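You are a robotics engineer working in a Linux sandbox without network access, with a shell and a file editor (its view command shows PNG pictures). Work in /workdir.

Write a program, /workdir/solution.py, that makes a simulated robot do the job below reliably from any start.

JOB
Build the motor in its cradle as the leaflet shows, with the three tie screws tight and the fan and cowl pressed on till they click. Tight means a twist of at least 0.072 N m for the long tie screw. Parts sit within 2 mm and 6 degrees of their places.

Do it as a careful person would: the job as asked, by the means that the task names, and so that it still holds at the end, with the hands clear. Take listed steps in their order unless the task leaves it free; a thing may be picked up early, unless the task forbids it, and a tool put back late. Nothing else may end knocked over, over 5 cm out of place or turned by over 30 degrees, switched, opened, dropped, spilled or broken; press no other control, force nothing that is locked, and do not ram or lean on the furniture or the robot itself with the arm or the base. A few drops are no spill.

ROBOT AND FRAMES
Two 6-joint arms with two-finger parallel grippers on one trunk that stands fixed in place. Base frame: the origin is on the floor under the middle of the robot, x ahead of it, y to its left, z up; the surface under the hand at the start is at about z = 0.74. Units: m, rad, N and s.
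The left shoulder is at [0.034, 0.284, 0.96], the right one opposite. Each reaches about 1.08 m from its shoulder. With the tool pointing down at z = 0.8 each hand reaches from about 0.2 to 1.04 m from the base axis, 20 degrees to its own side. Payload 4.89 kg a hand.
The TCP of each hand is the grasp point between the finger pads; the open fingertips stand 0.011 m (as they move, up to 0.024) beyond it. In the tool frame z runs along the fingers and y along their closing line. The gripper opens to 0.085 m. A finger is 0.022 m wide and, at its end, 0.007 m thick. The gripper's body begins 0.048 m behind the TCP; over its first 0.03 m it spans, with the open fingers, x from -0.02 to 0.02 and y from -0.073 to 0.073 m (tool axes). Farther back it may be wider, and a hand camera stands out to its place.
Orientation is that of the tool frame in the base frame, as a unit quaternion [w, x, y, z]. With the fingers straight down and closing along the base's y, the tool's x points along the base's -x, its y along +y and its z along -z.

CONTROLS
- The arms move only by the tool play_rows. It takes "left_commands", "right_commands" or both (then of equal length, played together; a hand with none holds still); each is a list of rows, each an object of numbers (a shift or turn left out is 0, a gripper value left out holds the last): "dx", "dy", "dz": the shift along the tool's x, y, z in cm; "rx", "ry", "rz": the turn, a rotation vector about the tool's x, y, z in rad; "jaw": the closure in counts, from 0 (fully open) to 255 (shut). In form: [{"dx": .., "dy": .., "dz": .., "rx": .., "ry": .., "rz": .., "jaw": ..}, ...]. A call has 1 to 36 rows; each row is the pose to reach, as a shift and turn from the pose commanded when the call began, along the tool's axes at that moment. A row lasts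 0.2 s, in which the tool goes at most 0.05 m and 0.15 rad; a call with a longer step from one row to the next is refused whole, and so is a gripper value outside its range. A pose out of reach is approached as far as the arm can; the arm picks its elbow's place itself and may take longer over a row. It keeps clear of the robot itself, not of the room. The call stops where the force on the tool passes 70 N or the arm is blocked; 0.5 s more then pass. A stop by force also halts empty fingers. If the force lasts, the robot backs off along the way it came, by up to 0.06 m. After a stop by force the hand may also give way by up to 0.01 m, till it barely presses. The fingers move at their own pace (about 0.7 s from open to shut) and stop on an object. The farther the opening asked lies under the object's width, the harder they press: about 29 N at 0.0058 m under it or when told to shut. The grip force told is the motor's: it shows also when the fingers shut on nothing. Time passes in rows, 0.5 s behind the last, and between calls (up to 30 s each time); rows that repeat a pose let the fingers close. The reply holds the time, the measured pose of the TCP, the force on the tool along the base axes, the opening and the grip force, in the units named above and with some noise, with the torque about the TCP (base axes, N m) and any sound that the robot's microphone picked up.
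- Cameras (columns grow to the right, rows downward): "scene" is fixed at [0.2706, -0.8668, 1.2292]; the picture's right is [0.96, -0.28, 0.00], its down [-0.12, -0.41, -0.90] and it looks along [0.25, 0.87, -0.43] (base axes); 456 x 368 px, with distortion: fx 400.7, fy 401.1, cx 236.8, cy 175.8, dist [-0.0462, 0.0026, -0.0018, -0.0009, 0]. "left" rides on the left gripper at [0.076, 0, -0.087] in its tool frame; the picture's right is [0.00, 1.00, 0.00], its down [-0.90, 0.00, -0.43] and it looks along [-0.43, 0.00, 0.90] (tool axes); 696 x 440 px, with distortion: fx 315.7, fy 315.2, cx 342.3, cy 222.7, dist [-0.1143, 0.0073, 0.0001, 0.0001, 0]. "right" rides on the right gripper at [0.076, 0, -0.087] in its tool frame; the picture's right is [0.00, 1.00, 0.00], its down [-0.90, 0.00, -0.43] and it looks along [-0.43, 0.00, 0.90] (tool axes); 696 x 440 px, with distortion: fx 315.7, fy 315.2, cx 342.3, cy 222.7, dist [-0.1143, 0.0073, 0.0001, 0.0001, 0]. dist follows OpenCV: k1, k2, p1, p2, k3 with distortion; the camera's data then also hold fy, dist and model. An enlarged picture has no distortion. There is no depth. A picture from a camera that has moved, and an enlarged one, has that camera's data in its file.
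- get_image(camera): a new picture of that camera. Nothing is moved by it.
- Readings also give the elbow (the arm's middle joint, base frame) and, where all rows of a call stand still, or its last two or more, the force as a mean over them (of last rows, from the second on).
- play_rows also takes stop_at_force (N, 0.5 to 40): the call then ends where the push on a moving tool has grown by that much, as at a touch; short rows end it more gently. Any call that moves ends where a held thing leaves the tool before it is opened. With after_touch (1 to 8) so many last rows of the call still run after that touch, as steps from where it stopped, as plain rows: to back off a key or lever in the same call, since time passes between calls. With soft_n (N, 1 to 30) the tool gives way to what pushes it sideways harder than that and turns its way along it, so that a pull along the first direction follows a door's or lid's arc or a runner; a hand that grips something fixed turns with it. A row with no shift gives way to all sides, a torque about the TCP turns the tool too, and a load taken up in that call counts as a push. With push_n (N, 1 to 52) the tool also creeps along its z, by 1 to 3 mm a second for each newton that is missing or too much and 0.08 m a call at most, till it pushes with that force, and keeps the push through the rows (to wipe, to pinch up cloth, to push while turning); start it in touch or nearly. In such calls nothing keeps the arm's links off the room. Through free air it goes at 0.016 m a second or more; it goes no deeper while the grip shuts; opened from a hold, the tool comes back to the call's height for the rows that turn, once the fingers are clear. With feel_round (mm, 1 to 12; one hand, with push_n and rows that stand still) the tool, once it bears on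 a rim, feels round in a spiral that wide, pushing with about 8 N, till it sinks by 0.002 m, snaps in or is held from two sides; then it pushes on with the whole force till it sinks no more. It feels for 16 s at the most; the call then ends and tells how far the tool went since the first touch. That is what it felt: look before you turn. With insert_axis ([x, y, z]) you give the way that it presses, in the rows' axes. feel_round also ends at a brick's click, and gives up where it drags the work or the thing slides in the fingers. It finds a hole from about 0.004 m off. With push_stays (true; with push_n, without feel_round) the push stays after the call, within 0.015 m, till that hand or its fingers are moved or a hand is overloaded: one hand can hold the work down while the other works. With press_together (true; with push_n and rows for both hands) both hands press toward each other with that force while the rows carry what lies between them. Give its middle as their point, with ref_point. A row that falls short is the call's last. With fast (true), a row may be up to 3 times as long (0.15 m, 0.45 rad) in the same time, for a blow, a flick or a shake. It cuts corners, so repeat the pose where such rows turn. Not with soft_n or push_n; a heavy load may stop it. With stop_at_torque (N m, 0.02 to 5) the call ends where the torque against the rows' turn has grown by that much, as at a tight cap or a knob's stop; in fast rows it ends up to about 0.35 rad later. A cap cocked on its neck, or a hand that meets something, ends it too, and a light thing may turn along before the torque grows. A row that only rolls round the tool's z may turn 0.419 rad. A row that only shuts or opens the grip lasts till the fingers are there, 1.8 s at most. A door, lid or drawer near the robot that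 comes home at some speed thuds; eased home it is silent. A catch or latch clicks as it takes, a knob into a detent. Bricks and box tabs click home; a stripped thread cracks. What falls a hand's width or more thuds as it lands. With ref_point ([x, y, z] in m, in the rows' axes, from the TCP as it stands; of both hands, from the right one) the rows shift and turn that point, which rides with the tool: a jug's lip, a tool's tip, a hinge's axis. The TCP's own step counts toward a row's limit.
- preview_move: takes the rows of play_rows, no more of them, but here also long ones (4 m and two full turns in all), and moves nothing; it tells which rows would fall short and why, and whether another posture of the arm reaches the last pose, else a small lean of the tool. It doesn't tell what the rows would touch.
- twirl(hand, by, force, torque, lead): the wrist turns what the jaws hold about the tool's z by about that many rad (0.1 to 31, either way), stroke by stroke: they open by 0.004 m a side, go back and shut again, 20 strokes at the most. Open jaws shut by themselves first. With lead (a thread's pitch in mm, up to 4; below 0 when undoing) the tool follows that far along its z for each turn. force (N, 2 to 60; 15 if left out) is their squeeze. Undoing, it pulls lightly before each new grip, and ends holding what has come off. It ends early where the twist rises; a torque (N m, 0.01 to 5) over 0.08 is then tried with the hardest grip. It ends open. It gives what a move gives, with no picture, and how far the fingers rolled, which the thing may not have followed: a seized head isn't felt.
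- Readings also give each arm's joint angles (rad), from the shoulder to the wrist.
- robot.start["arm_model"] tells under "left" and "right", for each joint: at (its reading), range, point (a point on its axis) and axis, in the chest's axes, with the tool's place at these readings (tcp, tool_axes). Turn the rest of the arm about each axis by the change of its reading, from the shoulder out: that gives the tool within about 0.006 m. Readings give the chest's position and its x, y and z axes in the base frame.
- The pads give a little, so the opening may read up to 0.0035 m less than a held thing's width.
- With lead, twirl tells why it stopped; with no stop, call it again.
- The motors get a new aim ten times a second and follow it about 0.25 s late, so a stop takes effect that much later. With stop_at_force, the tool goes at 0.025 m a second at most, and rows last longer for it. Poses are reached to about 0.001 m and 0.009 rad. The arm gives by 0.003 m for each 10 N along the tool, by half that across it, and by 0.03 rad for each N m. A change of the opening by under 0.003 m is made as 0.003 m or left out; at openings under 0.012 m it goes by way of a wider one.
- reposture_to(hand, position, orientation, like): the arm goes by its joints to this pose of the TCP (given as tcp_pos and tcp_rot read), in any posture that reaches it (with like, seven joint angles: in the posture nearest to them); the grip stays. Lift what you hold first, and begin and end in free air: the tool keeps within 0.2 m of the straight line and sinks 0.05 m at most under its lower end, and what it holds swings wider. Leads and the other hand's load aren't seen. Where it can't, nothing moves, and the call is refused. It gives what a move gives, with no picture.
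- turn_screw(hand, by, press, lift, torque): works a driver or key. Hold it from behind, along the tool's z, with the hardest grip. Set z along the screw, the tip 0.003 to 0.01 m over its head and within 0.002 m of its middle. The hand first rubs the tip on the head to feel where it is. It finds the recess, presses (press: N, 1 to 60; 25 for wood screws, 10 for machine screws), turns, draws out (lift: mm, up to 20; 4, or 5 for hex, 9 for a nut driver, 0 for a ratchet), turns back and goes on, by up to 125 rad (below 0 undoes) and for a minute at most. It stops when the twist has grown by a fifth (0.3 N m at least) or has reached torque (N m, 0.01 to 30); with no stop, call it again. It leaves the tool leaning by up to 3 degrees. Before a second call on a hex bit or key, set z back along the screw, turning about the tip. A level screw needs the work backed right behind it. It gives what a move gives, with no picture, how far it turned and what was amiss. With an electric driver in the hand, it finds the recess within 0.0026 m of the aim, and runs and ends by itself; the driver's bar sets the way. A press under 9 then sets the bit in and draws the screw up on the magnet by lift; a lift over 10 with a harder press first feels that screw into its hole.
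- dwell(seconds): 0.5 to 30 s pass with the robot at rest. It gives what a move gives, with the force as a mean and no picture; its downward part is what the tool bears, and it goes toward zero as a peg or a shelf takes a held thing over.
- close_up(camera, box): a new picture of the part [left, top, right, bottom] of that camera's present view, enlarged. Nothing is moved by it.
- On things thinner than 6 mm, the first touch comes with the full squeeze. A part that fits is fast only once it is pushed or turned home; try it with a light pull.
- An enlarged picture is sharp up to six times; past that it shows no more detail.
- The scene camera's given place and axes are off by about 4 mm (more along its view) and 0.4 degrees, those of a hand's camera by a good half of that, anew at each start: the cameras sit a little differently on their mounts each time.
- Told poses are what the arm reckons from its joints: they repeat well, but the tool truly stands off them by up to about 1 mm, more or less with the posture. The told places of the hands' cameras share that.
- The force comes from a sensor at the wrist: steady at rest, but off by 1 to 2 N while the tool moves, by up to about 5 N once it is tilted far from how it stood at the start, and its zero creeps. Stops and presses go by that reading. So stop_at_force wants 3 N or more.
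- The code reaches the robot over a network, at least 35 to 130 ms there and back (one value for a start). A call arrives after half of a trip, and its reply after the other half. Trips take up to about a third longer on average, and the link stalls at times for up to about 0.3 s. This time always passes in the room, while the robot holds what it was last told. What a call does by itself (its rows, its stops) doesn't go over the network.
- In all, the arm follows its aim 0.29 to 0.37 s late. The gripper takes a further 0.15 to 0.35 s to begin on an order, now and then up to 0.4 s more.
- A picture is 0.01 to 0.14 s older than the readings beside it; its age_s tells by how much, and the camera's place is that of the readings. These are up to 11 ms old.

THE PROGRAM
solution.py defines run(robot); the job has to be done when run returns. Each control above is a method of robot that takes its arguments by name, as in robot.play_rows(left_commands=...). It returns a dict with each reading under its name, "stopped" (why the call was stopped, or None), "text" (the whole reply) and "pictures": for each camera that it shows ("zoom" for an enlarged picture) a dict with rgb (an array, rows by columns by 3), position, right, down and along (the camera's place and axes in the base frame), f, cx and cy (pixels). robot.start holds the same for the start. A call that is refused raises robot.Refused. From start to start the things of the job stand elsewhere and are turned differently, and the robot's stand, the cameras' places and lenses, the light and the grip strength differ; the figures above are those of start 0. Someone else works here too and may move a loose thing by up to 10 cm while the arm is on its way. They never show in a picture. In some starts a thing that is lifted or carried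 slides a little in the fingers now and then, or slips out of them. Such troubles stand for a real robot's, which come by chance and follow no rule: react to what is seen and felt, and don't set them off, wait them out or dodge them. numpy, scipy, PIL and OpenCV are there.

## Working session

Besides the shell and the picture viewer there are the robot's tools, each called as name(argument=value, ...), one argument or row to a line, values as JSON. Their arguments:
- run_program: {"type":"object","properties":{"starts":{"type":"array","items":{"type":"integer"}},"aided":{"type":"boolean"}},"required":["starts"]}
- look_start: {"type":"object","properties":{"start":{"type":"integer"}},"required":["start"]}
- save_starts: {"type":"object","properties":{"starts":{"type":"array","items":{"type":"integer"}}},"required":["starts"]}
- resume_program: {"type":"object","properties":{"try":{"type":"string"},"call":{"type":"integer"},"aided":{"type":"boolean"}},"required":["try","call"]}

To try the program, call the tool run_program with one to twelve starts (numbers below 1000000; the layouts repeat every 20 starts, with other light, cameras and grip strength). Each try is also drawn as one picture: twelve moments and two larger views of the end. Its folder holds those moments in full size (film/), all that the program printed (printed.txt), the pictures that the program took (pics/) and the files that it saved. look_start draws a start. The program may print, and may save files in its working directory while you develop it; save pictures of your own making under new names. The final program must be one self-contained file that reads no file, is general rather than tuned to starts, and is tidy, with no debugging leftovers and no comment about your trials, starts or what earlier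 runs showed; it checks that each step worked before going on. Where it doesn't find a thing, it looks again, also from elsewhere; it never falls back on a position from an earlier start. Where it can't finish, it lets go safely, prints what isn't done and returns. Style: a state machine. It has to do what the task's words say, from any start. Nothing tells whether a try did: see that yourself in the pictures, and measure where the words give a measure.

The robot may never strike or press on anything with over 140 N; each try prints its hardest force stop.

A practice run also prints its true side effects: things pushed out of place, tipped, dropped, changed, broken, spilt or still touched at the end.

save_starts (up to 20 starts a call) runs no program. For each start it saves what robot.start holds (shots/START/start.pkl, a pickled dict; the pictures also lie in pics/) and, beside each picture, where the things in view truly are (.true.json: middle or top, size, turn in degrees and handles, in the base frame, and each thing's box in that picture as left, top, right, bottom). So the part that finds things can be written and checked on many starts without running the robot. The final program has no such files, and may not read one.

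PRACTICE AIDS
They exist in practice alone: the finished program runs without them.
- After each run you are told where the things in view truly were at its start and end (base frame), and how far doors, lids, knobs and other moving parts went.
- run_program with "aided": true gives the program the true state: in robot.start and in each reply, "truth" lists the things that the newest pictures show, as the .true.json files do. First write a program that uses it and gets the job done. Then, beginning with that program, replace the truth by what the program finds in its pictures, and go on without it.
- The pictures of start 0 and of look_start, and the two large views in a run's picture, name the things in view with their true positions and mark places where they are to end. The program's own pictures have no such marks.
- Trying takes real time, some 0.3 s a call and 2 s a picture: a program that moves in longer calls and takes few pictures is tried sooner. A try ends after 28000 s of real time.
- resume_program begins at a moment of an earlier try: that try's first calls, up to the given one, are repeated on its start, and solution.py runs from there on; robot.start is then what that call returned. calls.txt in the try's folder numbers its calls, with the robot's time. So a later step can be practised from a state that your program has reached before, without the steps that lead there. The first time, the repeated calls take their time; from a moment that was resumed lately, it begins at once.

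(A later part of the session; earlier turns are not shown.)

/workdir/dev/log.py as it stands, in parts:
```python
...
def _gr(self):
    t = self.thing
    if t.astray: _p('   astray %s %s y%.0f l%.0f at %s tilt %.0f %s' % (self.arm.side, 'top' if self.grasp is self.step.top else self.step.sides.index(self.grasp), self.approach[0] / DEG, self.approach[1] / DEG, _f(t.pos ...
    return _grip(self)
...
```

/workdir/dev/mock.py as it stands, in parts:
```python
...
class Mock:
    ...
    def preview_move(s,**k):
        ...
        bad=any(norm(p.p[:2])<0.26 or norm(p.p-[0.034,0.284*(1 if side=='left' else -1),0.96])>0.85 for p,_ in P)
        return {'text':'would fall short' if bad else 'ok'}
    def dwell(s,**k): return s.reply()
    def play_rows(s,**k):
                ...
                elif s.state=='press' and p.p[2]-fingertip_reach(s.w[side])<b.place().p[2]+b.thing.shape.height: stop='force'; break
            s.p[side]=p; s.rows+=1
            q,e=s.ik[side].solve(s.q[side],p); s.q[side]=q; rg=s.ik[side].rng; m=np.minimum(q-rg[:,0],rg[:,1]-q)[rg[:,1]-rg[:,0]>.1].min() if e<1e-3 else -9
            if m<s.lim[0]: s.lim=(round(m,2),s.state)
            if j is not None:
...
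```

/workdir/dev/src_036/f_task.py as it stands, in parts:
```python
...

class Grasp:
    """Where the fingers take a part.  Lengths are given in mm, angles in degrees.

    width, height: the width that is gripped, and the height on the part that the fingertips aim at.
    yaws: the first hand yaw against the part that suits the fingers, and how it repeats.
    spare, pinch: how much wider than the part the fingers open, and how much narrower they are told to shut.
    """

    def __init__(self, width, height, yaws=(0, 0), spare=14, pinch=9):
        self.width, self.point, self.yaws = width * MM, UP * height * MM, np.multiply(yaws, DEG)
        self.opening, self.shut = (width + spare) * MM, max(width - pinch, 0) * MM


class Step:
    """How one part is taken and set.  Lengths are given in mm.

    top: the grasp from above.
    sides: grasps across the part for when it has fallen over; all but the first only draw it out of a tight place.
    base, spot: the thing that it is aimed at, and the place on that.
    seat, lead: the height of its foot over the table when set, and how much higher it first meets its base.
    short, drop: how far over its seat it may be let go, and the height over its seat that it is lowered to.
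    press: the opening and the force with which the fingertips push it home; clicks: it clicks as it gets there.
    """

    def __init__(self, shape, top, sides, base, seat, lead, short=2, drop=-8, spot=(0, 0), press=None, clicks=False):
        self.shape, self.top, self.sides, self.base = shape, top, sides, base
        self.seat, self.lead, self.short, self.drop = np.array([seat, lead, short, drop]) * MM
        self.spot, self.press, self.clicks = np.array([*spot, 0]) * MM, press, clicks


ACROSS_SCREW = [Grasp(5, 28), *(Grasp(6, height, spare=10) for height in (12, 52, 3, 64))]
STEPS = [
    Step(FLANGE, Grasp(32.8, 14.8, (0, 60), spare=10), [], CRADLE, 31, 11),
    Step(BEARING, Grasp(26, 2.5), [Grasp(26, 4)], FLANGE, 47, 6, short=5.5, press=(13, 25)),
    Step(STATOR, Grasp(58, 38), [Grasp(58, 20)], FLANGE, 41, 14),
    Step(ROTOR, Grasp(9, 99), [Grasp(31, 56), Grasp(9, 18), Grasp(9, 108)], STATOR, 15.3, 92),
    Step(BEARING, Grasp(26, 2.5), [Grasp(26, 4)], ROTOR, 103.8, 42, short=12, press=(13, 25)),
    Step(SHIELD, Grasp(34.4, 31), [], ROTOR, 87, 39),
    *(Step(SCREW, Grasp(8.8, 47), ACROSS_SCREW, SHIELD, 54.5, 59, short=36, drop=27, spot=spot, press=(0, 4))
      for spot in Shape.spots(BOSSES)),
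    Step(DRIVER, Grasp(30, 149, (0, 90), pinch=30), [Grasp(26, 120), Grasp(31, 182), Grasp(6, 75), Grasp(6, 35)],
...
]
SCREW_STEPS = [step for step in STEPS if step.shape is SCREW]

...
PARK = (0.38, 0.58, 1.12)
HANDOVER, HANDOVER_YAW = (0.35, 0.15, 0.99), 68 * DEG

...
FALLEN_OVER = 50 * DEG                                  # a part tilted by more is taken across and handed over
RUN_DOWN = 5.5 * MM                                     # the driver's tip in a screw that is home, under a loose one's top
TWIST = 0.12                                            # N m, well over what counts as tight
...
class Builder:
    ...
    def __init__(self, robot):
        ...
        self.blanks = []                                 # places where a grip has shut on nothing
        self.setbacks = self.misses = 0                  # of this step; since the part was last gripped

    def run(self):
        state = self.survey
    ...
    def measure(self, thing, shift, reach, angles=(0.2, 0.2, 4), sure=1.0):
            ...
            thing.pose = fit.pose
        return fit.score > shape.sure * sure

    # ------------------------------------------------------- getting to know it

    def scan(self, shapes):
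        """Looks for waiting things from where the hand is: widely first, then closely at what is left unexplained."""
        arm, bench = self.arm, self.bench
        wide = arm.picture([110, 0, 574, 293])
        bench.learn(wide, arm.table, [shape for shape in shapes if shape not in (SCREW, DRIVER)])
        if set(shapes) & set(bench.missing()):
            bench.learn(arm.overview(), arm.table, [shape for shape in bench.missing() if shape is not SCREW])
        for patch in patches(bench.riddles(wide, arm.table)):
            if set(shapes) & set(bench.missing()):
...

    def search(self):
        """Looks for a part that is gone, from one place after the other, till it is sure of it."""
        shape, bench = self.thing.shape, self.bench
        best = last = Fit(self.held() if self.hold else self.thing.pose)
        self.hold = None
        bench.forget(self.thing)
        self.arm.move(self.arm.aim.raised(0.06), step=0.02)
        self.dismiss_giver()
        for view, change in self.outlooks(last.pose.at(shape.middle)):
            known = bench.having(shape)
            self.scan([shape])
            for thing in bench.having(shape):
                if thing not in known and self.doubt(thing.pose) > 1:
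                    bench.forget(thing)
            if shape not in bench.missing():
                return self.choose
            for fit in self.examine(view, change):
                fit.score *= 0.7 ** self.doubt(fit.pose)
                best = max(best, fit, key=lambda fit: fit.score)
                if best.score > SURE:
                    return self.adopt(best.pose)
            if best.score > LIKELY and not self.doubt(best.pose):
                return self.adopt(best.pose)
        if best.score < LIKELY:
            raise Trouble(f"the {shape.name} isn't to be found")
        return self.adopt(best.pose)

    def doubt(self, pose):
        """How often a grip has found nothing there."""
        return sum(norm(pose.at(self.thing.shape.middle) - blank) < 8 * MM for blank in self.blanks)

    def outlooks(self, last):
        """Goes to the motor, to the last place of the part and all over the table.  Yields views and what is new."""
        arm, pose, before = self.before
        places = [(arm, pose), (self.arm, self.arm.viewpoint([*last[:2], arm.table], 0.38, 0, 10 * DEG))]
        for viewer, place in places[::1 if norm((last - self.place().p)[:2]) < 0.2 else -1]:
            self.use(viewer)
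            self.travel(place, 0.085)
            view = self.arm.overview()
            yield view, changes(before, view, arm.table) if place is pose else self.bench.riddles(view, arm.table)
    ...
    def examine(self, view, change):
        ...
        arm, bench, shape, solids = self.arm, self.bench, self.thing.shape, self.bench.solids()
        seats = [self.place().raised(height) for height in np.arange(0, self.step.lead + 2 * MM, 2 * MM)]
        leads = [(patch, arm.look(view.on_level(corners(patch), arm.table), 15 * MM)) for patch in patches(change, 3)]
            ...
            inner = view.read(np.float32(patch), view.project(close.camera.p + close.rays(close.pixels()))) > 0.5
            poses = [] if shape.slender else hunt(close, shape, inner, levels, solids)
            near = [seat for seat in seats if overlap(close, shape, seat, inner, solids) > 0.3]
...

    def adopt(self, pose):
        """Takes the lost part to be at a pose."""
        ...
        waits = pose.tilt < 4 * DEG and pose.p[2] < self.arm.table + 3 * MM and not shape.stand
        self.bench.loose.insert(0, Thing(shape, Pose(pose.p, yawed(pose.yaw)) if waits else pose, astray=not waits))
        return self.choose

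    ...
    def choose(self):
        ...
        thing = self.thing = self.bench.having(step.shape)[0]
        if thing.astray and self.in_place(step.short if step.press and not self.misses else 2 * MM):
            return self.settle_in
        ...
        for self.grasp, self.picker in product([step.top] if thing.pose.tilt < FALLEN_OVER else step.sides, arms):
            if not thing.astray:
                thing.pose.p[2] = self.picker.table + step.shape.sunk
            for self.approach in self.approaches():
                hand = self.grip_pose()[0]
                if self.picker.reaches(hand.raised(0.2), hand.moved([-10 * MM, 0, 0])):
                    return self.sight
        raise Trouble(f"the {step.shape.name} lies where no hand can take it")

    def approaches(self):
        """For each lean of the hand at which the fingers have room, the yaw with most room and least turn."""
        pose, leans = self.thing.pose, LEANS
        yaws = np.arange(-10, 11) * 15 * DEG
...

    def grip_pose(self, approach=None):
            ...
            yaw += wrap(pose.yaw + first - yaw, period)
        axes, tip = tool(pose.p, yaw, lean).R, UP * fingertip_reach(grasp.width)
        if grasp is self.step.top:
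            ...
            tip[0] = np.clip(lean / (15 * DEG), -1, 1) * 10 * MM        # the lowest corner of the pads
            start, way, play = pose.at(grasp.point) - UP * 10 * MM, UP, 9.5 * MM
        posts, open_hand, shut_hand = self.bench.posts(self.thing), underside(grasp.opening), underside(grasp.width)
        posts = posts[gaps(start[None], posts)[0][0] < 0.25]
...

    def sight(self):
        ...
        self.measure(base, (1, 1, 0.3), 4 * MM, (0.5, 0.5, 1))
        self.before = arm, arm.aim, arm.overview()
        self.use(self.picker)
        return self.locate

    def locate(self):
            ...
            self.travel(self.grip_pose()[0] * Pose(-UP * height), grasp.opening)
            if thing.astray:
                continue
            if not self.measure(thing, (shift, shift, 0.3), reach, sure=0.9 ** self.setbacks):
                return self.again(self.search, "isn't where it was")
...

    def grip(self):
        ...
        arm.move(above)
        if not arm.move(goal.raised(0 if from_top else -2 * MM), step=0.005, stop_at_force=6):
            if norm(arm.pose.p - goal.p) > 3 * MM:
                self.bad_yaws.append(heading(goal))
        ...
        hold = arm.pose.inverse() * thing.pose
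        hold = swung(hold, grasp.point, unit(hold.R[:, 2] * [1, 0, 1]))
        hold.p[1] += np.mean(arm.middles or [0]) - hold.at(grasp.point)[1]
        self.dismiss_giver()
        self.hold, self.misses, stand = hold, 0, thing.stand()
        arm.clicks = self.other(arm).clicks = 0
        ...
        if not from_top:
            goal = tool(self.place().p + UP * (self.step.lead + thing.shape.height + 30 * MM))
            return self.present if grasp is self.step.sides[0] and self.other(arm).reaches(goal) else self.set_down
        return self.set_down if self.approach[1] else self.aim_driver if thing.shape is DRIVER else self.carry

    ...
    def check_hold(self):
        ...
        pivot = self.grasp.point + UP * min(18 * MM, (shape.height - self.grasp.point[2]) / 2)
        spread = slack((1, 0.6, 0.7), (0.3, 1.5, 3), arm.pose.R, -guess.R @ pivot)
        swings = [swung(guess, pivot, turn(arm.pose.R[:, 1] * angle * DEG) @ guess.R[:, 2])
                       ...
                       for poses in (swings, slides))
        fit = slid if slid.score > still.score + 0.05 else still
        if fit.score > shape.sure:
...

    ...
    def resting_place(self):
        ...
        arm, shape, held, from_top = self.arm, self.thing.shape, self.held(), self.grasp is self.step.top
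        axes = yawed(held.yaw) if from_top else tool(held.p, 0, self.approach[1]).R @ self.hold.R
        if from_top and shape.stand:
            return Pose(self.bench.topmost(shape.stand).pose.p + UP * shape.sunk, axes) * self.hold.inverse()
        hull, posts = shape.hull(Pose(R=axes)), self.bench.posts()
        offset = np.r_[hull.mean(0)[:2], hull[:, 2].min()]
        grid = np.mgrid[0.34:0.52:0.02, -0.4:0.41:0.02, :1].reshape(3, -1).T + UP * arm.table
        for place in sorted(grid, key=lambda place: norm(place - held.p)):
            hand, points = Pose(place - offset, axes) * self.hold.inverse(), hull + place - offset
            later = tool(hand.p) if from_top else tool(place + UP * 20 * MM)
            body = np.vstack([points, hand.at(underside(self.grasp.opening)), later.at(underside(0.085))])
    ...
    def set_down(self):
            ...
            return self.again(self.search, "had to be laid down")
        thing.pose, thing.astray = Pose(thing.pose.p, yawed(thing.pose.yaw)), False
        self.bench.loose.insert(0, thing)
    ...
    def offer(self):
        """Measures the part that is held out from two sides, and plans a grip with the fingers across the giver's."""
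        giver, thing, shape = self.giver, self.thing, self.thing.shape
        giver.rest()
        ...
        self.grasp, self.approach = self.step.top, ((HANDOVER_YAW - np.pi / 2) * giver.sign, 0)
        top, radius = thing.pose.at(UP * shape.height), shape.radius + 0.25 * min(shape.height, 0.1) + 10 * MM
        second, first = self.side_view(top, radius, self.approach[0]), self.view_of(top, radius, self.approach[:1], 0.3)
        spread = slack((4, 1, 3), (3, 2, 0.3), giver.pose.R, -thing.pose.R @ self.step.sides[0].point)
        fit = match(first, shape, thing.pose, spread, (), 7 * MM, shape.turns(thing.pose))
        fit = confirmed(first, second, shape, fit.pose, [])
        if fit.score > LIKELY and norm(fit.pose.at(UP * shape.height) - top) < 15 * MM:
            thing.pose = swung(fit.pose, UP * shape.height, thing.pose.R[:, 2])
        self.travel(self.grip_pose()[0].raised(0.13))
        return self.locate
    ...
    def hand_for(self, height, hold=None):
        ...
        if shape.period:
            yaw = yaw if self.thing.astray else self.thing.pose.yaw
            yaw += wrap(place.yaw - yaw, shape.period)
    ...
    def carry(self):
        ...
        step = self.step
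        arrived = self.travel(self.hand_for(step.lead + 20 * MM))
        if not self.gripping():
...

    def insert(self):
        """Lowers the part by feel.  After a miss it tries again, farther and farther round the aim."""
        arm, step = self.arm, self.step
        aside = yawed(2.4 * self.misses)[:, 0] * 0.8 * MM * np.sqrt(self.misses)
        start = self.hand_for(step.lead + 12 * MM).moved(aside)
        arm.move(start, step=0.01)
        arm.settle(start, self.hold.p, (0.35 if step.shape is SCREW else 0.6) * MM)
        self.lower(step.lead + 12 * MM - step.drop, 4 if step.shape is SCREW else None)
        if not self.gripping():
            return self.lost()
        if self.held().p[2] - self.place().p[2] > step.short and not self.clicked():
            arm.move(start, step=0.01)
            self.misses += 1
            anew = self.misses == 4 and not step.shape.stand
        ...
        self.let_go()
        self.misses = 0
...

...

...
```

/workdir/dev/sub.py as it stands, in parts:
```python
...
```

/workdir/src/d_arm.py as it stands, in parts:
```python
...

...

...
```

```bash
cd /workdir; python3 - <<'E'
import sys; sys.path.insert(0,'dev')
from sub import sub,between
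F='f_task.py'
between(F,'class Grasp:','SCREW_STEPS =','''class Grasp:
    """Where the fingers take a part.  Lengths are given in mm, angles in degrees.

    width, height: the width that is gripped, and the height on the part that the fingertips aim at.
    yaws: the first hand yaw against an upright part that suits the fingers, and how it repeats.
    turns: the hand's yaws against the axis of a part that lies.
    spare, pinch: how much wider than the part the fingers open, and how much narrower they are told to shut.
    tip: a part that lay isn't handed over but put down again, tipped up by that much.
    """

    def __init__(self, width, height, yaws=(0, 0), turns=(0,), spare=14, pinch=9, tip=None):
        self.width, self.point = width * MM, UP * height * MM
        self.yaws, self.turns, self.tip = np.multiply(yaws, DEG), np.multiply(turns, DEG), tip and tip * DEG
        self.opening, self.shut = (width + spare) * MM, max(width - pinch, 0) * MM


def drawing(width, height, turns=(0, 180), spare=14):
    """A grasp that only draws a lying part out of a tight place."""
    return Grasp(width, height, turns=turns, spare=spare, tip=0)


class Step:
    """How one part is taken and set.  Lengths are given in mm, forces in N.

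    top: the grasp from above.  sides: the grasps for when it has fallen over, the best first.
    base, spot: the thing that it is aimed at, and the place on that.
    seat, lead: the height of its foot over the table when set, and how much higher it first meets its base.
    short, drop: how far over its seat it may be let go, and the height over its seat that it is lowered to.
    push: the force that it is lowered with, if not by the grip's strength.
    press: the opening and the force with which the fingertips push it home; clicks: it clicks as it gets there.
    """

    def __init__(self, shape, top, sides, base, seat, lead, short=2, drop=-8, spot=(0, 0), push=None, press=None,
                 clicks=False):
        self.shape, self.top, self.sides, self.base = shape, top, sides, base
        self.seat, self.lead, self.short, self.drop = np.array([seat, lead, short, drop]) * MM
        self.spot, self.push, self.press, self.clicks = np.array([*spot, 0]) * MM, push, press, clicks


BEARING_GRASPS = Grasp(26, 2.5), [Grasp(26, 4, turns=(0, 180), tip=45)]
SCREW_GRASPS = Grasp(8.8, 47), [Grasp(5, 28), *(drawing(6, height, spare=10) for height in (28, 12, 52)),
                                drawing(67, 33.5, (-90, 90), 9), drawing(6, 3, spare=10), drawing(6, 64, spare=10)]
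STEPS = [
    Step(FLANGE, Grasp(32.8, 14.8, (0, 60), spare=10), [], CRADLE, 31, 11),
    Step(BEARING, *BEARING_GRASPS, FLANGE, 47, 6, short=5.5, press=(13, 25)),
    Step(STATOR, Grasp(58, 38), [Grasp(58, 20)], FLANGE, 41, 14),
    Step(ROTOR, Grasp(9, 99), [Grasp(31, 56), drawing(31, 56), drawing(9, 18), drawing(9, 108)], STATOR, 15.3, 92),
    Step(BEARING, *BEARING_GRASPS, ROTOR, 103.8, 42, short=12, press=(13, 25)),
    Step(SHIELD, Grasp(34.4, 31), [], ROTOR, 87, 39),
    *(Step(SCREW, *SCREW_GRASPS, SHIELD, 54.5, 59, short=36, drop=27, spot=spot, push=4, press=(0, 4))
      for spot in Shape.spots(BOSSES)),
    Step(DRIVER, Grasp(30, 149, (0, 90), pinch=30),
         [Grasp(26, 120), drawing(31, 182), drawing(6, 75), drawing(6, 35)], HOLDER, 2, 72, short=4),
    Step(SEAL, Grasp(20, 2, pinch=3), [Grasp(20, 4.5, turns=(0, 180), pinch=4, tip=45)], ROTOR, 124, 22, short=15,
         drop=8, push=12, press=(13, 12)),
    Step(FAN, Grasp(46, 2, (22.5, 45)), [Grasp(46, 4, (22.5, 45))], ROTOR, 133.7, 12, short=6, press=(13, 30),
         clicks=True),
    Step(COWL, Grasp(58, 14), [Grasp(58, 12)], SHIELD, 113, 34, short=6, press=(0, 30), clicks=True),
]
''')
sub(F,"RUN_DOWN = 5.5 * MM                                     # the driver's tip in a screw that is home, under a loose one's top",
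      "HOVER = 18 * MM                                         # how high over its base a part is aimed before it is lowered\nRUN_DOWN = 5.5 * MM                                     # the driver's tip in a tight screw, under a loose one's top")
sub(F,"        self.setbacks = self.misses = 0                  # of this step; since the part was last gripped\n",
      "        self.setbacks = self.misses = 0                  # of this step; since the part was last gripped\n        self.aside = np.zeros(3)                         # how far from the aim the part is tried after its misses\n")
sub(F,'''        return fit.score > shape.sure * sure

    # ------------------------------------------------------- getting''','''        return fit.score > shape.sure * sure

    def verify(self, spread, least, reach, yaw=0.0):
        """The pose of the part in work as views of its top from two sides have it; None if it doesn't show there."""
        pose, shape, solids = self.thing.pose, self.thing.shape, self.bench.solids(self.thing)
        top, radius = pose.at(UP * shape.height), shape.radius + 0.25 * min(shape.height, 0.1) + 10 * MM
        second, first = self.side_view(top, radius, yaw), self.view_of(top, radius, [yaw], 0.3)
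        fit = match(first, shape, pose, spread, solids, 7 * MM, shape.turns(pose))
        fit = confirmed(first, second, shape, fit.pose, solids)
        return fit.pose if fit.score > least and norm(fit.pose.at(UP * shape.height) - top) < reach else None

    # ------------------------------------------------------- getting''')
between(F,'    def search(self):','    def doubt(self','''    def search(self):
        """Looks for a part that is gone: in its stand, then from one place after the other till it is sure of it."""
        thing, shape, bench = self.thing, self.thing.shape, self.bench
        best = Fit(self.held() if self.hold else thing.pose)
        last, self.hold = best.pose.at(shape.middle), None
        self.arm.move(self.arm.aim.raised(0.06), step=0.02)
        self.dismiss_giver()
        bench.forget(thing)
        if thing.stand():
            bench.loose.insert(0, thing)
            if not self.doubt(thing.pose) and self.verify(slack((1, 1, 0.5), (1, 1, 3)), shape.sure, 4 * MM):
                return self.choose
            bench.take(thing)
        for view, change in self.outlooks(last):
            if not shape.stand and self.stands_somewhere(shape):
                return self.choose
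            for fit in self.examine(view, change):
                middle = fit.pose.at(shape.middle)
                fit.score *= within(FALL_AREA, middle) * 0.7 ** self.doubt(fit.pose)
                fit.score /= 1 + (norm((middle - last)[:2]) / 0.5) ** 2
                best = max(best, fit, key=lambda fit: fit.score)
                if best.score > SURE:
                    return self.adopt(best.pose)
            if best.score > LIKELY and not self.doubt(best.pose):
                return self.adopt(best.pose)
        if best.score < LIKELY:
            raise Trouble(f"the {shape.name} isn't to be found")
        return self.adopt(best.pose)

    def stands_somewhere(self, shape):
        """Whether a lost part shows upright on the table from where the hand is."""
        known = self.bench.having(shape)
        self.scan([shape])
        for thing in self.bench.having(shape):
            if thing not in known and self.doubt(thing.pose) > 1:
                self.bench.forget(thing)
        return shape not in self.bench.missing()

''')
between(F,'        seats = [self.place().raised(height) for height in np.arange','            poses = [] if shape.slender','''        change, seats = change * within(FALL_AREA, view.on_level(view.pixels(), arm.table)), self.seats()
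        leads = [(patch, arm.look(view.on_level(corners(patch), arm.table), 15 * MM)) for patch in patches(change, 3)]
        for patch, close in leads:
            pixel = np.argwhere(patch).mean(0)[::-1]
            spot, ground = bench.landing(view, pixel, arm.table), view.on_level(pixel, arm.table)
            levels = [arm.table] + [spot[2]] * int(spot[2] > arm.table + 8 * MM)
            inner = view.read(np.float32(patch), view.project(close.camera.p + close.rays(close.pixels()))) > 0.5
            if not inner.any():
                continue
''')
sub(F,'''    def adopt(self, pose):''','''    def seats(self):
        """The poses in which the part may have stuck on the way to its place; the rotor may lean in the stator."""
        shape, place = self.thing.shape, self.place()
        leans = [yawed(k * np.pi / 4) @ turn([tilt * DEG, 0, 0]) @ UP for k in range(8) for tilt in (10, 20)]
        return [swung(place.raised(height), shape.middle, axis) for axis in [UP] + leans * (shape is ROTOR)
                for height in np.arange(0, self.step.lead + 2 * MM, (4 if shape.slender else 2) * MM)]

    def adopt(self, pose):''')
sub(F,"if waits else pose, astray=not waits))","if waits else pose, waits=waits))")
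sub(F,"        if thing.astray and self.in_place(","        if not thing.waits and self.in_place(")
sub(F,"            if not thing.astray:\n                thing.pose.p[2]","            if thing.waits:\n                thing.pose.p[2]")
between(F,'        pose, leans = self.thing.pose, LEANS','        axes, tip = tool(pose.p','''        pose, grasp, leans = self.thing.pose, self.grasp, LEANS
        yaws = turned = np.arange(-10, 11) * 15 * DEG
        if grasp is not self.step.top and abs(pose.tilt - np.pi / 2) > 8 * DEG:
            leans = LEANS + np.clip(pose.tilt - np.pi / 2, -30 * DEG, 30 * DEG)
        if self.lies():
            turned = np.repeat([0, -12 * DEG, 12 * DEG], len(grasp.turns))
            yaws = wrap(np.arctan2(-pose.R[1, 2], -pose.R[0, 2]) + np.tile(grasp.turns, 3) + turned)
            turned = np.abs(turned) * 3 + np.abs(yaws) / 3
        for lean in leans:
            rooms = [min(self.grip_pose((yaw, lean))[1], 12 * MM) - (angle / 0.8) ** 2 * MM
                     - 15 * MM * sum(abs(wrap(yaw - bad, np.pi)) < 25 * DEG for bad in self.bad_yaws)
                     for yaw, angle in zip(yaws, turned)]
            if max(rooms) > -np.inf:
                yield yaws[np.argmax(rooms)], lean

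    def lies(self):
        return FALLEN_OVER <= self.thing.pose.tilt < np.pi - FALLEN_OVER

    def grip_pose(self, approach=None):
        """The hand's pose on the part, as deep as there is room for; and how much room the fingers have there."""
        grasp, pose, (yaw, lean) = self.grasp, self.thing.pose, approach or self.approach
        first, period = grasp.yaws
        if period and not self.lies():
            yaw += wrap(pose.yaw + first - yaw, period)
''')
sub(F,"UP, 9.5 * MM\n","UP, 8.6 * MM\n")
sub(F,'''        self.before = arm, arm.aim, arm.overview()
''','''        if not self.setbacks:
            self.before = arm, arm.aim, arm.overview()
            self.before[2].blockers.append((step.shape, self.thing.pose))
''')
sub(F,'''            if thing.astray:
                continue
            if not self.measure(''','''            if thing.waits and not self.measure(''')
sub(F,'''goal.raised(0 if from_top else -2 * MM), step=0.005, stop_at_force=6):
            if norm(arm.pose.p - goal.p) > 3 * MM:''','''goal.raised(0 if from_top else -5 * MM), step=0.005, stop_at_force=6):
            if goal.local(arm.pose.p)[2] < -3 * MM:''')
sub(F,"        hold = swung(hold, grasp.point, unit(hold.R[:, 2] * [1, 0, 1]))\n",
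      "        endwise = abs(hold.R[1, 2]) > 0.7\n        hold = swung(hold, grasp.point, unit(hold.R[:, 2] * ([0, 1, 0] if endwise else [1, 0, 1])))\n")
sub(F,"self.hold, self.misses, stand = hold, 0, thing.stand()","self.hold, self.misses, self.aside, stand = hold, 0, np.zeros(3), thing.stand()")
sub(F,"self.present if grasp is self.step.sides[0] and self.other","self.present if grasp.tip is None and self.other")
between(F,'        spread = slack((1, 0.6, 0.7)','        fit = slid if','''        spread = slack((0.6, 0.6, 1.2), (0.3, 1.5, 3), arm.pose.R, -guess.R @ pivot)
        swings = [swung(guess, pivot, turn(arm.pose.R[:, 1] * angle * DEG) @ guess.R[:, 2])
                  for angle in ((-3, -1.5, 0, 1.5, 3) if shape.slender else (0,))]
        shifts = [(arm.pose.R[:, 0] * along - UP * slide) * MM
                  for slide in range(-2, 23, 2) for along in {0, round(slide / 4), -round(slide / 4)}]
        slides = [Pose(pose.p + shift, pose.R @ yawed(angle * DEG))
                  for pose in swings for shift in shifts for angle in ((-4, 0, 4) if shape.period else (0,))]
        still, slid = (match(view, shape, guess, spread, reach=2.5 * MM, variants=poses, tries=tries)
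                       for poses, tries in ((swings, 4), (slides, 8)))
''')
sub(F,"        axes = yawed(held.yaw) if from_top else tool(held.p, 0, self.approach[1]).R @ self.hold.R\n",
      "        lean = max(self.approach[1] - (self.grasp.tip or 0), -45 * DEG)\n        axes = yawed(held.yaw) if from_top else tool(held.p, 0, lean).R @ self.hold.R\n")
sub(F,"thing.pose, thing.astray = Pose(thing.pose.p, yawed(thing.pose.yaw)), False","thing.pose, thing.waits = Pose(thing.pose.p, yawed(thing.pose.yaw)), True")
between(F,'        top, radius = thing.pose.at(UP * shape.height), shape.radius + 0.25 * min(shape.height, 0.1) + 10 * MM\n        second, first = self.side_view(top, radius, self.approach[0])','        self.travel(self.grip_pose()[0].raised(0.13))','''        spread = slack((4, 1, 3), (3, 2, 0.3), giver.pose.R, -thing.pose.R @ self.step.sides[0].point)
        seen = self.verify(spread, LIKELY, 15 * MM, self.approach[0])
        if seen:
            thing.pose = swung(seen, UP * thing.shape.height, thing.pose.R[:, 2])
''')
sub(F,"giver, thing, shape = self.giver, self.thing, self.thing.shape","giver, thing = self.giver, self.thing")
sub(F,"yaw = yaw if self.thing.astray else self.thing.pose.yaw","yaw = self.thing.pose.yaw if self.thing.waits else yaw")
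sub(F,"self.hand_for(step.lead + 20 * MM)","self.hand_for(step.lead + HOVER + 6 * MM)")
between(F,'    def insert(self):','    def press(self):','''    def insert(self):
        """Lowers the part by feel, and lets go once it is far enough in."""
        arm, step = self.arm, self.step
        start = self.hand_for(step.lead + HOVER).moved(self.aside)
        arm.move(start, step=0.01)
        arm.settle(start, self.hold.p, (0.35 if step.shape is SCREW else 0.6) * MM)
        opening = arm.opening
        self.lower(step.lead + HOVER - step.drop, step.push)
        if not self.gripping():
            return self.lost()
        high = self.held().p[2] - self.place().p[2]
        if step.shape is SEAL and arm.opening < opening + 0.5 * MM:     # on the shaft, it spreads the fingers
            arm.move(start, step=0.01)
            return self.again(self.set_down, "doesn't go on the shaft")
        if high > step.short and not self.clicked():
            arm.move(start, step=0.01)
            return self.aim_aside(slid=high > step.lead + 4 * MM)
        self.let_go()
        self.misses = 0
        return self.settle_in

    def aim_aside(self, slid):
        """After a miss the aim goes round in a spiral, or to and fro along the pads if the part has slid on them."""
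        self.misses += 1
        if slid:
            self.aside = self.arm.aim.R[:, 0] * 2 * MM * (-1) ** self.misses * ((self.misses + 1) // 2)
        else:
            self.aside = yawed(2.4 * self.misses)[:, 0] * 0.9 * MM * np.sqrt(self.misses)
        anew = self.misses == 4 and not self.step.shape.stand
        return self.again(self.set_down if anew else self.carry, "doesn't go in")

    def settle_in(self):
        """Notes the part as part of the motor, or the driver as back in its holder."""
        thing = self.thing
        self.bench.forget(thing)
        thing.waits = thing.shape is DRIVER
        (self.bench.loose if thing.waits else self.bench.built).append(thing)
        return self.press if self.step.press else self.check

''')
sub(F,'''        if step.shape is not SCREW and not (self.measure(thing, (2, 2, 1), 6 * MM, sure=0.75) and self.in_place(4 * MM)):
''','''        shows = step.shape is SCREW or self.measure(thing, (2, 2, 1), 6 * MM, sure=0.75) and self.in_place(4 * MM)
        if not shows:
''')
sub('/workdir/dev/log.py',"if t.astray:","if not t.waits:")
E
grep -n astray src/*.py; awk 'length>120{print FILENAME": "FNR}' src/*.py; export OMP_NUM_THREADS=1; time python3 dev/mock.py nominal | cut -c1-200
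```

```text
(0, 10, None) seal  TROUBLE the seal doesn't go on the shaft grip:rT y0 l0 !the seal doesn't go on the shaft; trying again set_down grip:lT y0 l0 !the seal doesn't go on the shaft; trying again set_do
(1, 4, None) earing  ok grip:lT y0 l0 | c19.0 carry-part j-0.01 grip 132 
(1, 10, None) seal  TROUBLE the seal doesn't go on the shaft grip:rT y-45 l0 !the seal doesn't go on the shaft; trying again set_down grip:rT y0 l0 !the seal doesn't go on the shaft; trying again set_
(1, 12, None) cowl  ok grip:rT y0 l0 | c19.0 carry-part j0.06 grip 138 
(2, 4, None) earing  ok grip:lT y0 l0 | c19.0 carry-part j0.02 grip 130 
(2, 10, None) seal  TROUBLE the seal doesn't go on the shaft grip:rT y0 l0 !the seal doesn't go on the shaft; trying again set_down grip:lT y0 l0 !the seal doesn't go on the shaft; trying again set_do
(3, 1, None) earing  ok grip:lT y0 l0 | c19.0 carry-part j0.08 grip 104 
(3, 4, None) earing  ok grip:lT y0 l0 | c19.0 carry-part j-0.04 grip 136 
(3, 10, None) seal  TROUBLE the seal doesn't go on the shaft grip:rT y0 l0 !the seal doesn't go on the shaft; trying again set_down grip:lT y0 l0 !the seal doesn't go on the shaft; trying again set_do
(4, 1, None) earing  ok grip:lT y0 l0 | c19.0 carry-part j-0.05 grip 106 
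(4, 10, None) seal  TROUBLE the seal doesn't go on the shaft grip:rT y0 l0 !the seal doesn't go on the shaft; trying again set_down grip:lT y0 l0 !the seal doesn't go on the shaft; trying again set_do
(5, 10, None) seal  TROUBLE the seal doesn't go on the shaft grip:rT y0 l0 !the seal doesn't go on the shaft; trying again set_down grip:lT y0 l0 !the seal doesn't go on the shaft; trying again set_do
(5, 12, None) cowl  ok grip:rT y0 l0 | c19.0 carry-part j0.02 grip 138 
(6, 1, None) earing  ok grip:lT y0 l0 | c19.0 carry-part j0.03 grip 103 
(6, 10, None) seal  TROUBLE the seal doesn't go on the shaft grip:rT y0 l0 !the seal doesn't go on the shaft; trying again set_down grip:lT y0 l0 !the seal doesn't go on the shaft; trying again set_do
(7, 10, None) seal  TROUBLE the seal doesn't go on the shaft grip:rT y0 l0 !the seal doesn't go on the shaft; trying again set_down grip:lT y0 l0 !the seal doesn't go on the shaft; trying again set_do
(8, 10, None) seal  TROUBLE the seal doesn't go on the shaft grip:rT y-15 l0 !the seal doesn't go on the shaft; trying again set_down grip:rT y0 l0 !the seal doesn't go on the shaft; trying again set_
(8, 12, None) cowl  ok grip:rT y0 l0 | c19.0 carry-part j-0.0 grip 138 
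(9, 1, None) earing  ok grip:lT y0 l0 | c19.0 carry-part j0.03 grip 105 
(9, 10, None) seal  TROUBLE the seal doesn't go on the shaft grip:rT y0 l0 !the seal doesn't go on the shaft; trying again set_down grip:lT y0 l0 !the seal doesn't go on the shaft; trying again set_do
(10, 10, None) seal  TROUBLE the seal doesn't go on the shaft grip:rT y0 l0 !the seal doesn't go on the shaft; trying again set_down grip:lT y0 l0 !the seal doesn't go on the shaft; trying again set_d
(11, 10, None) seal  TROUBLE the seal doesn't go on the shaft grip:rT y0 l0 !the seal doesn't go on the shaft; trying again set_down grip:lT y0 l0 !the seal doesn't go on the shaft; trying again set_d
(12, 10, None) seal  TROUBLE the seal doesn't go on the shaft grip:rT y0 l0 !the seal doesn't go on the shaft; trying again set_down grip:lT y0 l0 !the seal doesn't go on the shaft; trying again set_d
(13, 4, None) earing  ok grip:lT y0 l0 | c19.0 carry-part j-0.02 grip 134 
(13, 10, None) seal  TROUBLE the seal doesn't go on the shaft grip:rT y0 l0 !the seal doesn't go on the shaft; trying again set_down grip:lT y0 l0 !the seal doesn't go on the shaft; trying again set_d
(13, 12, None) cowl  ok grip:rT y0 l0 | c19.0 carry-part j0.07 grip 140 
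(14, 4, None) earing  ok grip:lT y0 l0 | c19.0 carry-part j0.04 grip 130 
(14, 10, None) seal  TROUBLE the seal doesn't go on the shaft grip:rT y-15 l0 !the seal doesn't go on the shaft; trying again set_down grip:rT y0 l0 !the seal doesn't go on the shaft; trying again set
(14, 11, None) fan  ok grip:rT y114 l-12 set_down grip:rT y-20 l0 | c2.0 set_down j0.3 grip 199 
(15, 1, None) earing  ok grip:lT y0 l0 | c19.0 carry-part j0.04 grip 105 
(15, 10, None) seal  TROUBLE the seal doesn't go on the shaft grip:rT y-15 l0 !the seal doesn't go on the shaft; trying again set_down grip:lT y0 l0 !the seal doesn't go on the shaft; trying again set
(16, 1, None) earing  ok grip:lT y0 l0 | c19.0 carry-part j0.02 grip 105 
(16, 10, None) seal  TROUBLE the seal doesn't go on the shaft grip:rT y-29 l0 !the seal doesn't go on the shaft; trying again set_down grip:rT y0 l0 !the seal doesn't go on the shaft; trying again set
(17, 1, None) earing  ok grip:lT y0 l0 | c19.0 carry-part j-0.05 grip 106 
(17, 10, None) seal  TROUBLE the seal doesn't go on the shaft grip:rT y0 l0 !the seal doesn't go on the shaft; trying again set_down grip:lT y0 l0 !the seal doesn't go on the shaft; trying again set_d
(17, 12, None) cowl  ok grip:rT y0 l0 | c19.0 carry-part j0.09 grip 140 
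(18, 10, None) seal  TROUBLE the seal doesn't go on the shaft grip:rT y0 l0 !the seal doesn't go on the shaft; trying again set_down grip:lT y0 l0 !the seal doesn't go on the shaft; trying again set_d
(19, 10, None) seal  TROUBLE the seal doesn't go on the shaft grip:rT y0 l0 !the seal doesn't go on the shaft; trying again set_down grip:lT y0 l0 !the seal doesn't go on the shaft; trying again set_d
real	2m59.299s
user	5m45.311s
sys	0m0.857s
```

```bash
cd /workdir; python3 - <<'E'
import sys; sys.path.insert(0,'dev')
from sub import sub
sub('/workdir/dev/mock.py',"            s.p[side]=p; s.rows+=1\n","            s.p[side]=p; s.rows+=1\n            if s.state=='insert' and 'stop_at_force' in k and b.step.shape is SEAL: s.w[side]=.0212\n")
E
export OMP_NUM_THREADS=1; time python3 dev/mock.py 12 6 10 1 | cut -c1-210
```

```text
(0, 6, 6)  screw (396 112) t89 ok grip:l0 y-178 l0 present grip:rT y-21 l0 | c11.7 locate j0.39 locate 333 hands 8.0
(1, 6, 26)  screw (505 -97) t89 ok grip:r3 y88 l0 set_down !the tie screw had to be laid down; trying again search grip:r0 y-180 l0 present grip:lT y21 l0 | c-5.2 present j-0.44 locate 438 hands 7.3
(2, 6, 46)  screw (474 -100) t89 ok grip:r0 y-133 l0 present grip:lT y21 l0 | c-4.4 present j0.33 locate 299 hands 8.0
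(3, 6, 66)  screw (345 70) t89 ok grip:l0 y25 l0 present grip:rT y-21 l0 | c16.3 carry-part j0.5 locate 300 hands 8.0
(4, 6, 86)  screw (519 151) t89 ok grip:l0 y-138 l0 present grip:rT y-21 l0 | c16.3 carry-part j0.6 present 320 hands 8.0
(5, 6, 106)  screw (509 101) t89 ok grip:l2 y2 l0 set_down !the tie screw had to be laid down; trying again search grip:l0 y0 l0 present grip:rT y-21 l0 | c-3.3 set_down j0.59 present 427 hands 7.3
(6, 6, 126)  screw (575 -22) t89 ok grip:r0 y-65 l0 present grip:lT y21 l0 | c-4.4 present j0.6 present 307 hands 8.0
(7, 6, 146)  screw (372 103) t89 ok grip:l0 y-59 l0 present grip:rT y-21 l0 | c11.0 locate j0.51 locate 310 hands 8.0
(8, 6, 166)  screw (530 161) t89 ok grip:l0 y-102 l0 present grip:rT y-21 l0 | c16.3 carry-part j0.6 present 314 hands 8.0
(9, 6, 186)  screw (334 -110) t89 ok grip:r0 y-162 l0 present grip:lT y21 l0 | c-4.4 present j-0.31 locate 307 hands 8.0
(10, 6, 206)  screw (302 153) t89 ok grip:l0 y-49 l0 present grip:rT y-21 l0 | c16.3 carry-part j0.32 grip 309 hands 8.0
(11, 6, 226)  screw (396 -158) t89 ok grip:r0 y-118 l0 present grip:lT y21 l0 | c-4.4 present j0.47 grip 296 hands 8.0
(0, 10, 10) seal (500 -64) t0 ok grip:rT y75 l0 | c12.7 locate j0.78 sight 124 
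(1, 10, 30) seal (571 101) t0 ok grip:lT y0 l0 | c19.0 carry j0.77 sight 113 
(2, 10, 50) seal (577 77) t0 ok grip:lT y-15 l0 | c19.0 carry-part j0.77 sight 111 
(3, 10, 70) seal (369 200) t0 ok grip:lT y0 l0 | c19.0 carry-part j0.36 grip 116 
(4, 10, 90) seal (342 12) t0 ok grip:lT y0 l0 | c17.0 locate j0.69 grip 109 
(5, 10, 110) seal (425 -96) t0 ok grip:rT y29 l0 | c14.9 locate j0.66 grip 120 
(6, 10, 130) seal (416 129) t0 ok grip:lT y-45 l0 | c9.8 locate j0.59 grip 114 
(7, 10, 150) seal (476 -72) t89 ok grip:r0 y-36 l0 set_down !the seal had to be laid down; trying again search grip:lT y0 l0 | c-6.6 set_down j0.1 locate 263 
(8, 10, 170) seal (577 -126) t0 ok grip:rT y0 l0 | c19.0 carry-part j0.78 sight 122 
(9, 10, 190) seal (602 15) t0 ok grip:lT y0 l0 | c6.0 locate j0.77 sight 113 
(10, 10, 210) seal (332 97) t0 ok grip:lT y0 l0 | c12.7 locate j0.48 grip 113 
(11, 10, 230) seal (625 -77) t89 ok grip:r0 y5 l0 set_down !the seal had to be laid down; trying again search grip:rT y0 l0 | c-2.3 set_down j0.2 locate 222 
(0, 1, 1) earing (506 -73) t0 ok grip:rT y-45 l0 | c17.6 locate j0.78 sight 102 
(1, 1, 21) earing (548 -98) t0 ok grip:rT y45 l0 | c12.1 carry j0.78 sight 105 
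(2, 1, 41) earing (577 148) t0 ok grip:lT y-29 l0 | c15.7 locate j0.77 sight 96 
(3, 1, 61) earing (463 144) t0 ok grip:lT y0 l0 | c19.0 carry-part j0.67 grip 93 
(4, 1, 81) earing (575 -49) t0 ok grip:rT y0 l0 | c19.0 carry-part j0.78 sight 99 
(5, 1, 101) earing (484 -110) t0 ok grip:rT y-15 l0 | c18.7 carry j0.77 grip 102 
(6, 1, 121) earing (353 62) t0 ok grip:lT y0 l0 | c19.0 carry-part j0.59 grip 92 
(7, 1, 141) earing (532 25) t0 ok grip:lT y0 l0 | c17.6 locate j0.77 sight 88 
(8, 1, 161) earing (461 113) t0 ok grip:lT y-89 l0 | c17.6 locate j0.71 grip 104 
(9, 1, 181) earing (321 69) t0 ok grip:lT y0 l0 | c19.0 carry-part j0.52 grip 95 
(10, 1, 201) earing (316 35) t0 ok grip:lT y0 l0 | c19.0 carry-part j0.59 grip 95 
(11, 1, 221) earing (578 -61) t0 ok grip:rT y0 l0 | c19.0 carry-part j0.78 sight 101 
real	0m18.191s
user	0m34.758s
sys	0m0.954s
```

```bash
cd /workdir; python3 - <<'E'
import pickle
s=pickle.load(open('shots/0/start.pkl','rb'))
for j in s['arm_model']['right']['joints'] if 'joints' in s['arm_model']['right'] else [s['arm_model']['right']]: print(j)
E
grep -h "preview" runs/036*/log.txt | grep -v "all .* rows\|reach.*every" | cut -c1-200 | sed 's/[0-9.]\+/N/g' | sort | uniq -c | sort -rn | head
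```

```text
{'at': [-0.12479, 0.39549, 0.0, 1.46032, 1.85686, 1.57324, -0.12357], 'range': [[-2.96706, 2.96706], [-1.65806, 1.95477], [0.0, 0.0], [0.03491, 2.86234], [-1.15192, 4.76475], [-2.96706, 2.96706], [-3.05433, 3.05433]], 'point': [[0.06, -0.42, 0.0], [0.0772, -0.2831, 0.0], [0.0772, -0.2831, 0.0], [0.2234, -0.4334, 0.3922], [0.5966, -0.4802, 0.2819], [0.6124, -0.3542, 0.2819], [0.7117, -0.3669, 0.182]], 'axis': [[0.0, 0.0, 1.0], [0.1244, 0.9922, 0.0], [0.0, 0.0, 0.0], [0.1244, 0.9922, 0.0], [-0.1244, -0.9922, 0.0], [-0.9922, 0.1244, -0.0009], [0.0006, -0.0025, -1.0]], 'slides': [False, False, False, False, False, False, False], 'tcp': [0.7118, -0.3673, 0.04], 'tool_axes': [[-1.0, 0.0011, -0.0006], [0.0011, 1.0, -0.0025], [0.0006, -0.0025, -1.0]]}
    172   preview left hand would fall short: row N (row N: joint N at its end (N is at the shoulder); short by N m and N rad; no clear posture reaches the last pose from here)
    137   preview every row is in reach
     15   preview left hand would fall short: row N, N (row N: the arm would meet the other arm; short by N m and N rad; no clear posture reaches the last pose from here; it does with the tool turned 
      7   preview left hand would fall short: row N (row N: the arm would meet the robot's body; short by N m and N rad; another posture of the arm reaches the last pose)
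      6   preview left hand would fall short: row N (row N: joint N at its end (N is at the shoulder); short by N m and N rad; no clear posture reaches the last pose from here; it does with the tool tur
      5   preview left hand would fall short: row N, N (row N: the arm would meet the other arm; short by N m and N rad; no clear posture reaches the last pose from here)
      4   preview left hand would fall short: row N (row N: the arm would meet the robot's body; short by N m and N rad; no clear posture reaches the last pose from here; it does with the tool turned by
      2   preview right hand would fall short: row N, N (row N: joint N at its end (N is at the shoulder); short by N m and N rad; no clear posture reaches the last pose from here; it does with the to
      2   preview left hand would fall short: row N, N (row N: the arm would meet the other arm; short by N m and N rad; no clear posture reaches the last pose from here; it does with the tool turned b
      2   preview left hand would fall short: row N, N (row N: the arm would meet the other arm; short by N m and N rad; another posture of the arm reaches the last pose)
```

```bash
cd /workdir; python3 - <<'E'
import sys; sys.path.insert(0,'dev')
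from sub import sub,between
F='f_task.py'
between('d_arm.py','    def reaches(self','    def play(self','''    def reaches(self, first, *more):
        poses = self.line(self.aim, first, 1.0)[5:-1:6] + [first, *more]
        return "would fall short" not in self.robot.preview_move(**self.commands(poses))["text"]

''')
sub(F,'''                hand = self.grip_pose()[0]
                if self.picker.reaches(''','''                hand = self.grip_pose()[0]
                self.use(self.picker)
                if self.picker.reaches(''')
sub(F,'''            goal = tool(self.place().p + UP * (self.step.lead + thing.shape.height + 30 * MM))
            return self.present if grasp.tip is None and self.other(arm).reaches(goal) else self.set_down
''','''            return self.present if grasp.tip is None else self.set_down
''')
between(F,'        lean = max(self.approach[1] -','        hull, posts = shape.hull(Pose(R=axes))','''        if from_top and shape.stand:
            return Pose(self.bench.topmost(shape.stand).pose.p + UP * shape.sunk, yawed(held.yaw)) * self.hold.inverse()
        yaw = 0 if from_top or self.grasp.tip else np.arctan2(self.hold.R[1, 2], self.hold.R[0, 2]) / 2
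        lean = max(self.approach[1] - (self.grasp.tip or 0), -45 * DEG)
        axes = yawed(held.yaw) if from_top else tool(held.p, yaw, lean).R @ self.hold.R
''')
sub(F,"else tool(place + UP * 20 * MM)","else tool(place + UP * 20 * MM, -yaw)")
sub(F,"HANDOVER, HANDOVER_YAW = (0.35, 0.15, 0.99)","HANDOVER, HANDOVER_YAW = (0.345, 0.15, 1.0)")
sub('/workdir/dev/mock.py',"""        return {'text':'would fall short' if bad else 'ok'}""","""        q=s.q[side]; p0=s.p[side]; rg=s.ik[side].rng
        for p,_ in P:
            d=p0.inverse()*p
            for t in np.linspace(0,1,6)[1:]: q,e=s.ik[side].solve(q,p0*Pose(d.p*t,turn(turn_vector(d.R)*t)))
            p0=p; bad|=bool(e>1e-3 or np.minimum(q-rg[:,0],rg[:,1]-q)[rg[:,1]-rg[:,0]>.1].min()<0)
        return {'text':'would fall short' if bad else 'ok'}""")
E
export OMP_NUM_THREADS=1; time python3 dev/mock.py 10 6 9 3 | cut -c1-210 | sed 's/!the .* laid down; trying again search//'
```

```text
(0, 6, 6)  screw (396 112) t89 ok grip:l0 y-178 l0 present grip:rT y-21 l0 | c11.7 locate j0.39 locate 333 hands 8.0
(1, 6, 26)  screw (505 -97) t89 TROUBLE there is no place to put the tie screw down grip:r3 y88 l0 set_down !The hand stays where it is: there is no place to put the tie screw dow | c15.3 locate j0.73 locate 85
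(2, 6, 46)  screw (474 -100) t89 ok grip:r0 y-133 l0 present grip:lT y21 l0 | c-7.5 present j0.33 locate 307 hands 8.0
(3, 6, 66)  screw (345 70) t89 ok grip:l0 y25 l0 present grip:rT y-21 l0 | c16.3 carry-part j0.5 locate 301 hands 8.0
(4, 6, 86)  screw (519 151) t89 ok grip:l0 y-138 l0 present grip:rT y-21 l0 | c16.3 carry-part j0.61 present 320 hands 8.0
(5, 6, 106)  screw (509 101) t89 ok grip:l2 y2 l0 set_down  grip:l0 y0 l0 present grip:rT y-21 l0 | c-3.3 set_down j0.59 present 427 hands 7.3
(6, 6, 126)  screw (575 -22) t89 ok grip:r0 y-65 l0 present grip:lT y21 l0 | c-7.5 present j0.61 present 316 hands 8.0
(7, 6, 146)  screw (372 103) t89 ok grip:l0 y-59 l0 present grip:rT y-21 l0 | c11.0 locate j0.51 locate 311 hands 8.0
(8, 6, 166)  screw (530 161) t89 ok grip:l0 y-102 l0 present grip:rT y-21 l0 | c16.3 carry-part j0.61 present 314 hands 8.0
(9, 6, 186)  screw (334 -110) t89 ok grip:l0 y-162 l0 present grip:rT y-21 l0 | c16.3 carry-part j0.59 locate 335 hands 8.0
(0, 9, 9) driver (422 161) t89 ok grip:l0 y-46 l0 present grip:rT y-22 l0 | c16.5 aim_driver-part j0.5 grip 323 hands 10.4
(1, 9, 29) driver (488 -113) t89 ok grip:r2 y85 l0 set_down  grip:l0 y0 l0 present grip:rT y-22 l0 | c2.8 set_down j0.59 present 477 hands 10.4
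(2, 9, 49) driver (364 -34) t89 ok grip:l0 y130 l-29 present grip:rT y-22 l0 | c5.8 present j-9 offer 340 hands 15.2
(3, 9, 69) driver (284 50) t89 ok grip:r0 y-95 l0 present grip:lT y21 l0 | c16.5 aim_driver-part j0.4 carry 330 hands 9.7
(4, 9, 89) driver (453 212) t89 ok grip:l0 y-38 l0 present grip:rT y-21 l0 | c16.5 aim_driver-part j0.49 present 321 hands 10.4
(5, 9, 109) driver (542 -111) t89 ok grip:r0 y-152 l-12 present grip:lT y22 l0 | c16.5 aim_driver-part j0.08 present 339 hands 12.0
(6, 9, 129) driver (473 208) t89 ok grip:l0 y138 l0 present grip:rT y-22 l0 | c16.5 aim_driver-part j0.44 locate 324 hands 10.4
(7, 9, 149) driver (378 46) t89 ok grip:r0 y-82 l29 present grip:lT y21 l0 | c7.3 present j0.41 carry 335 hands 0.5
(8, 9, 169) driver (537 -27) t89 TROUBLE there is no place to put the screwdriver down grip:l1 y-131 l-12 set_down !The hand stays where it is: there is no place to put the screwdriver d | c8.3 locate j0.75 loc
(9, 9, 189) driver (530 117) t89 ok grip:r0 y175 l0 present grip:lT y21 l0 | c12.6 locate j0.4 carry 353 hands 9.7
(0, 3, 3) rotor (469 194) t89 ok grip:l0 y30 l0 present grip:rT y-21 l0 | c19.0 carry-part j0.56 present 302 hands 20.1
(1, 3, 23) rotor (486 179) t89 ok grip:l0 y72 l0 present grip:rT y-21 l0 | c19.0 carry-part j0.58 present 304 hands 20.1
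(2, 3, 43) rotor (445 137) t89 ok grip:l0 y-89 l0 present grip:rT y-21 l0 | c19.0 carry-part j0.58 locate 317 hands 20.1
(3, 3, 63) rotor (428 133) t89 ok grip:l0 y144 l0 present grip:rT y-21 l0 | c19.0 carry-part j0.18 present 308 hands 20.1
(4, 3, 83) rotor (593 64) t89 ok grip:l0 y125 l-12 present grip:rT y-21 l0 | c10.0 locate j0.52 grip 320 hands 24.8
(5, 3, 103) rotor (467 101) t89 ok grip:l0 y112 l0 present grip:rT y-21 l0 | c17.8 locate j0.61 locate 306 hands 20.1
(6, 3, 123) rotor (533 52) t89 ok grip:r0 y-126 l0 present grip:lT y21 l0 | c-7.5 present j0.27 locate 318 hands 20.1
(7, 3, 143) rotor (579 6) t89 ok grip:l0 y136 l-29 present grip:rT y-22 l0 | c3.8 locate j-9 offer 326 hands 25.2
(8, 3, 163) rotor (588 48) t89 ok grip:r0 y-57 l20 present grip:lT y21 l0 | c11.0 locate j0.61 present 322 hands 2.0
(9, 3, 183) rotor (580 -63) t89 ok grip:r0 y-17 l0 present grip:lT y21 l0 | c-7.5 present j0.61 present 322 hands 20.1
real	0m33.467s
user	1m4.318s
sys	0m1.247s
```

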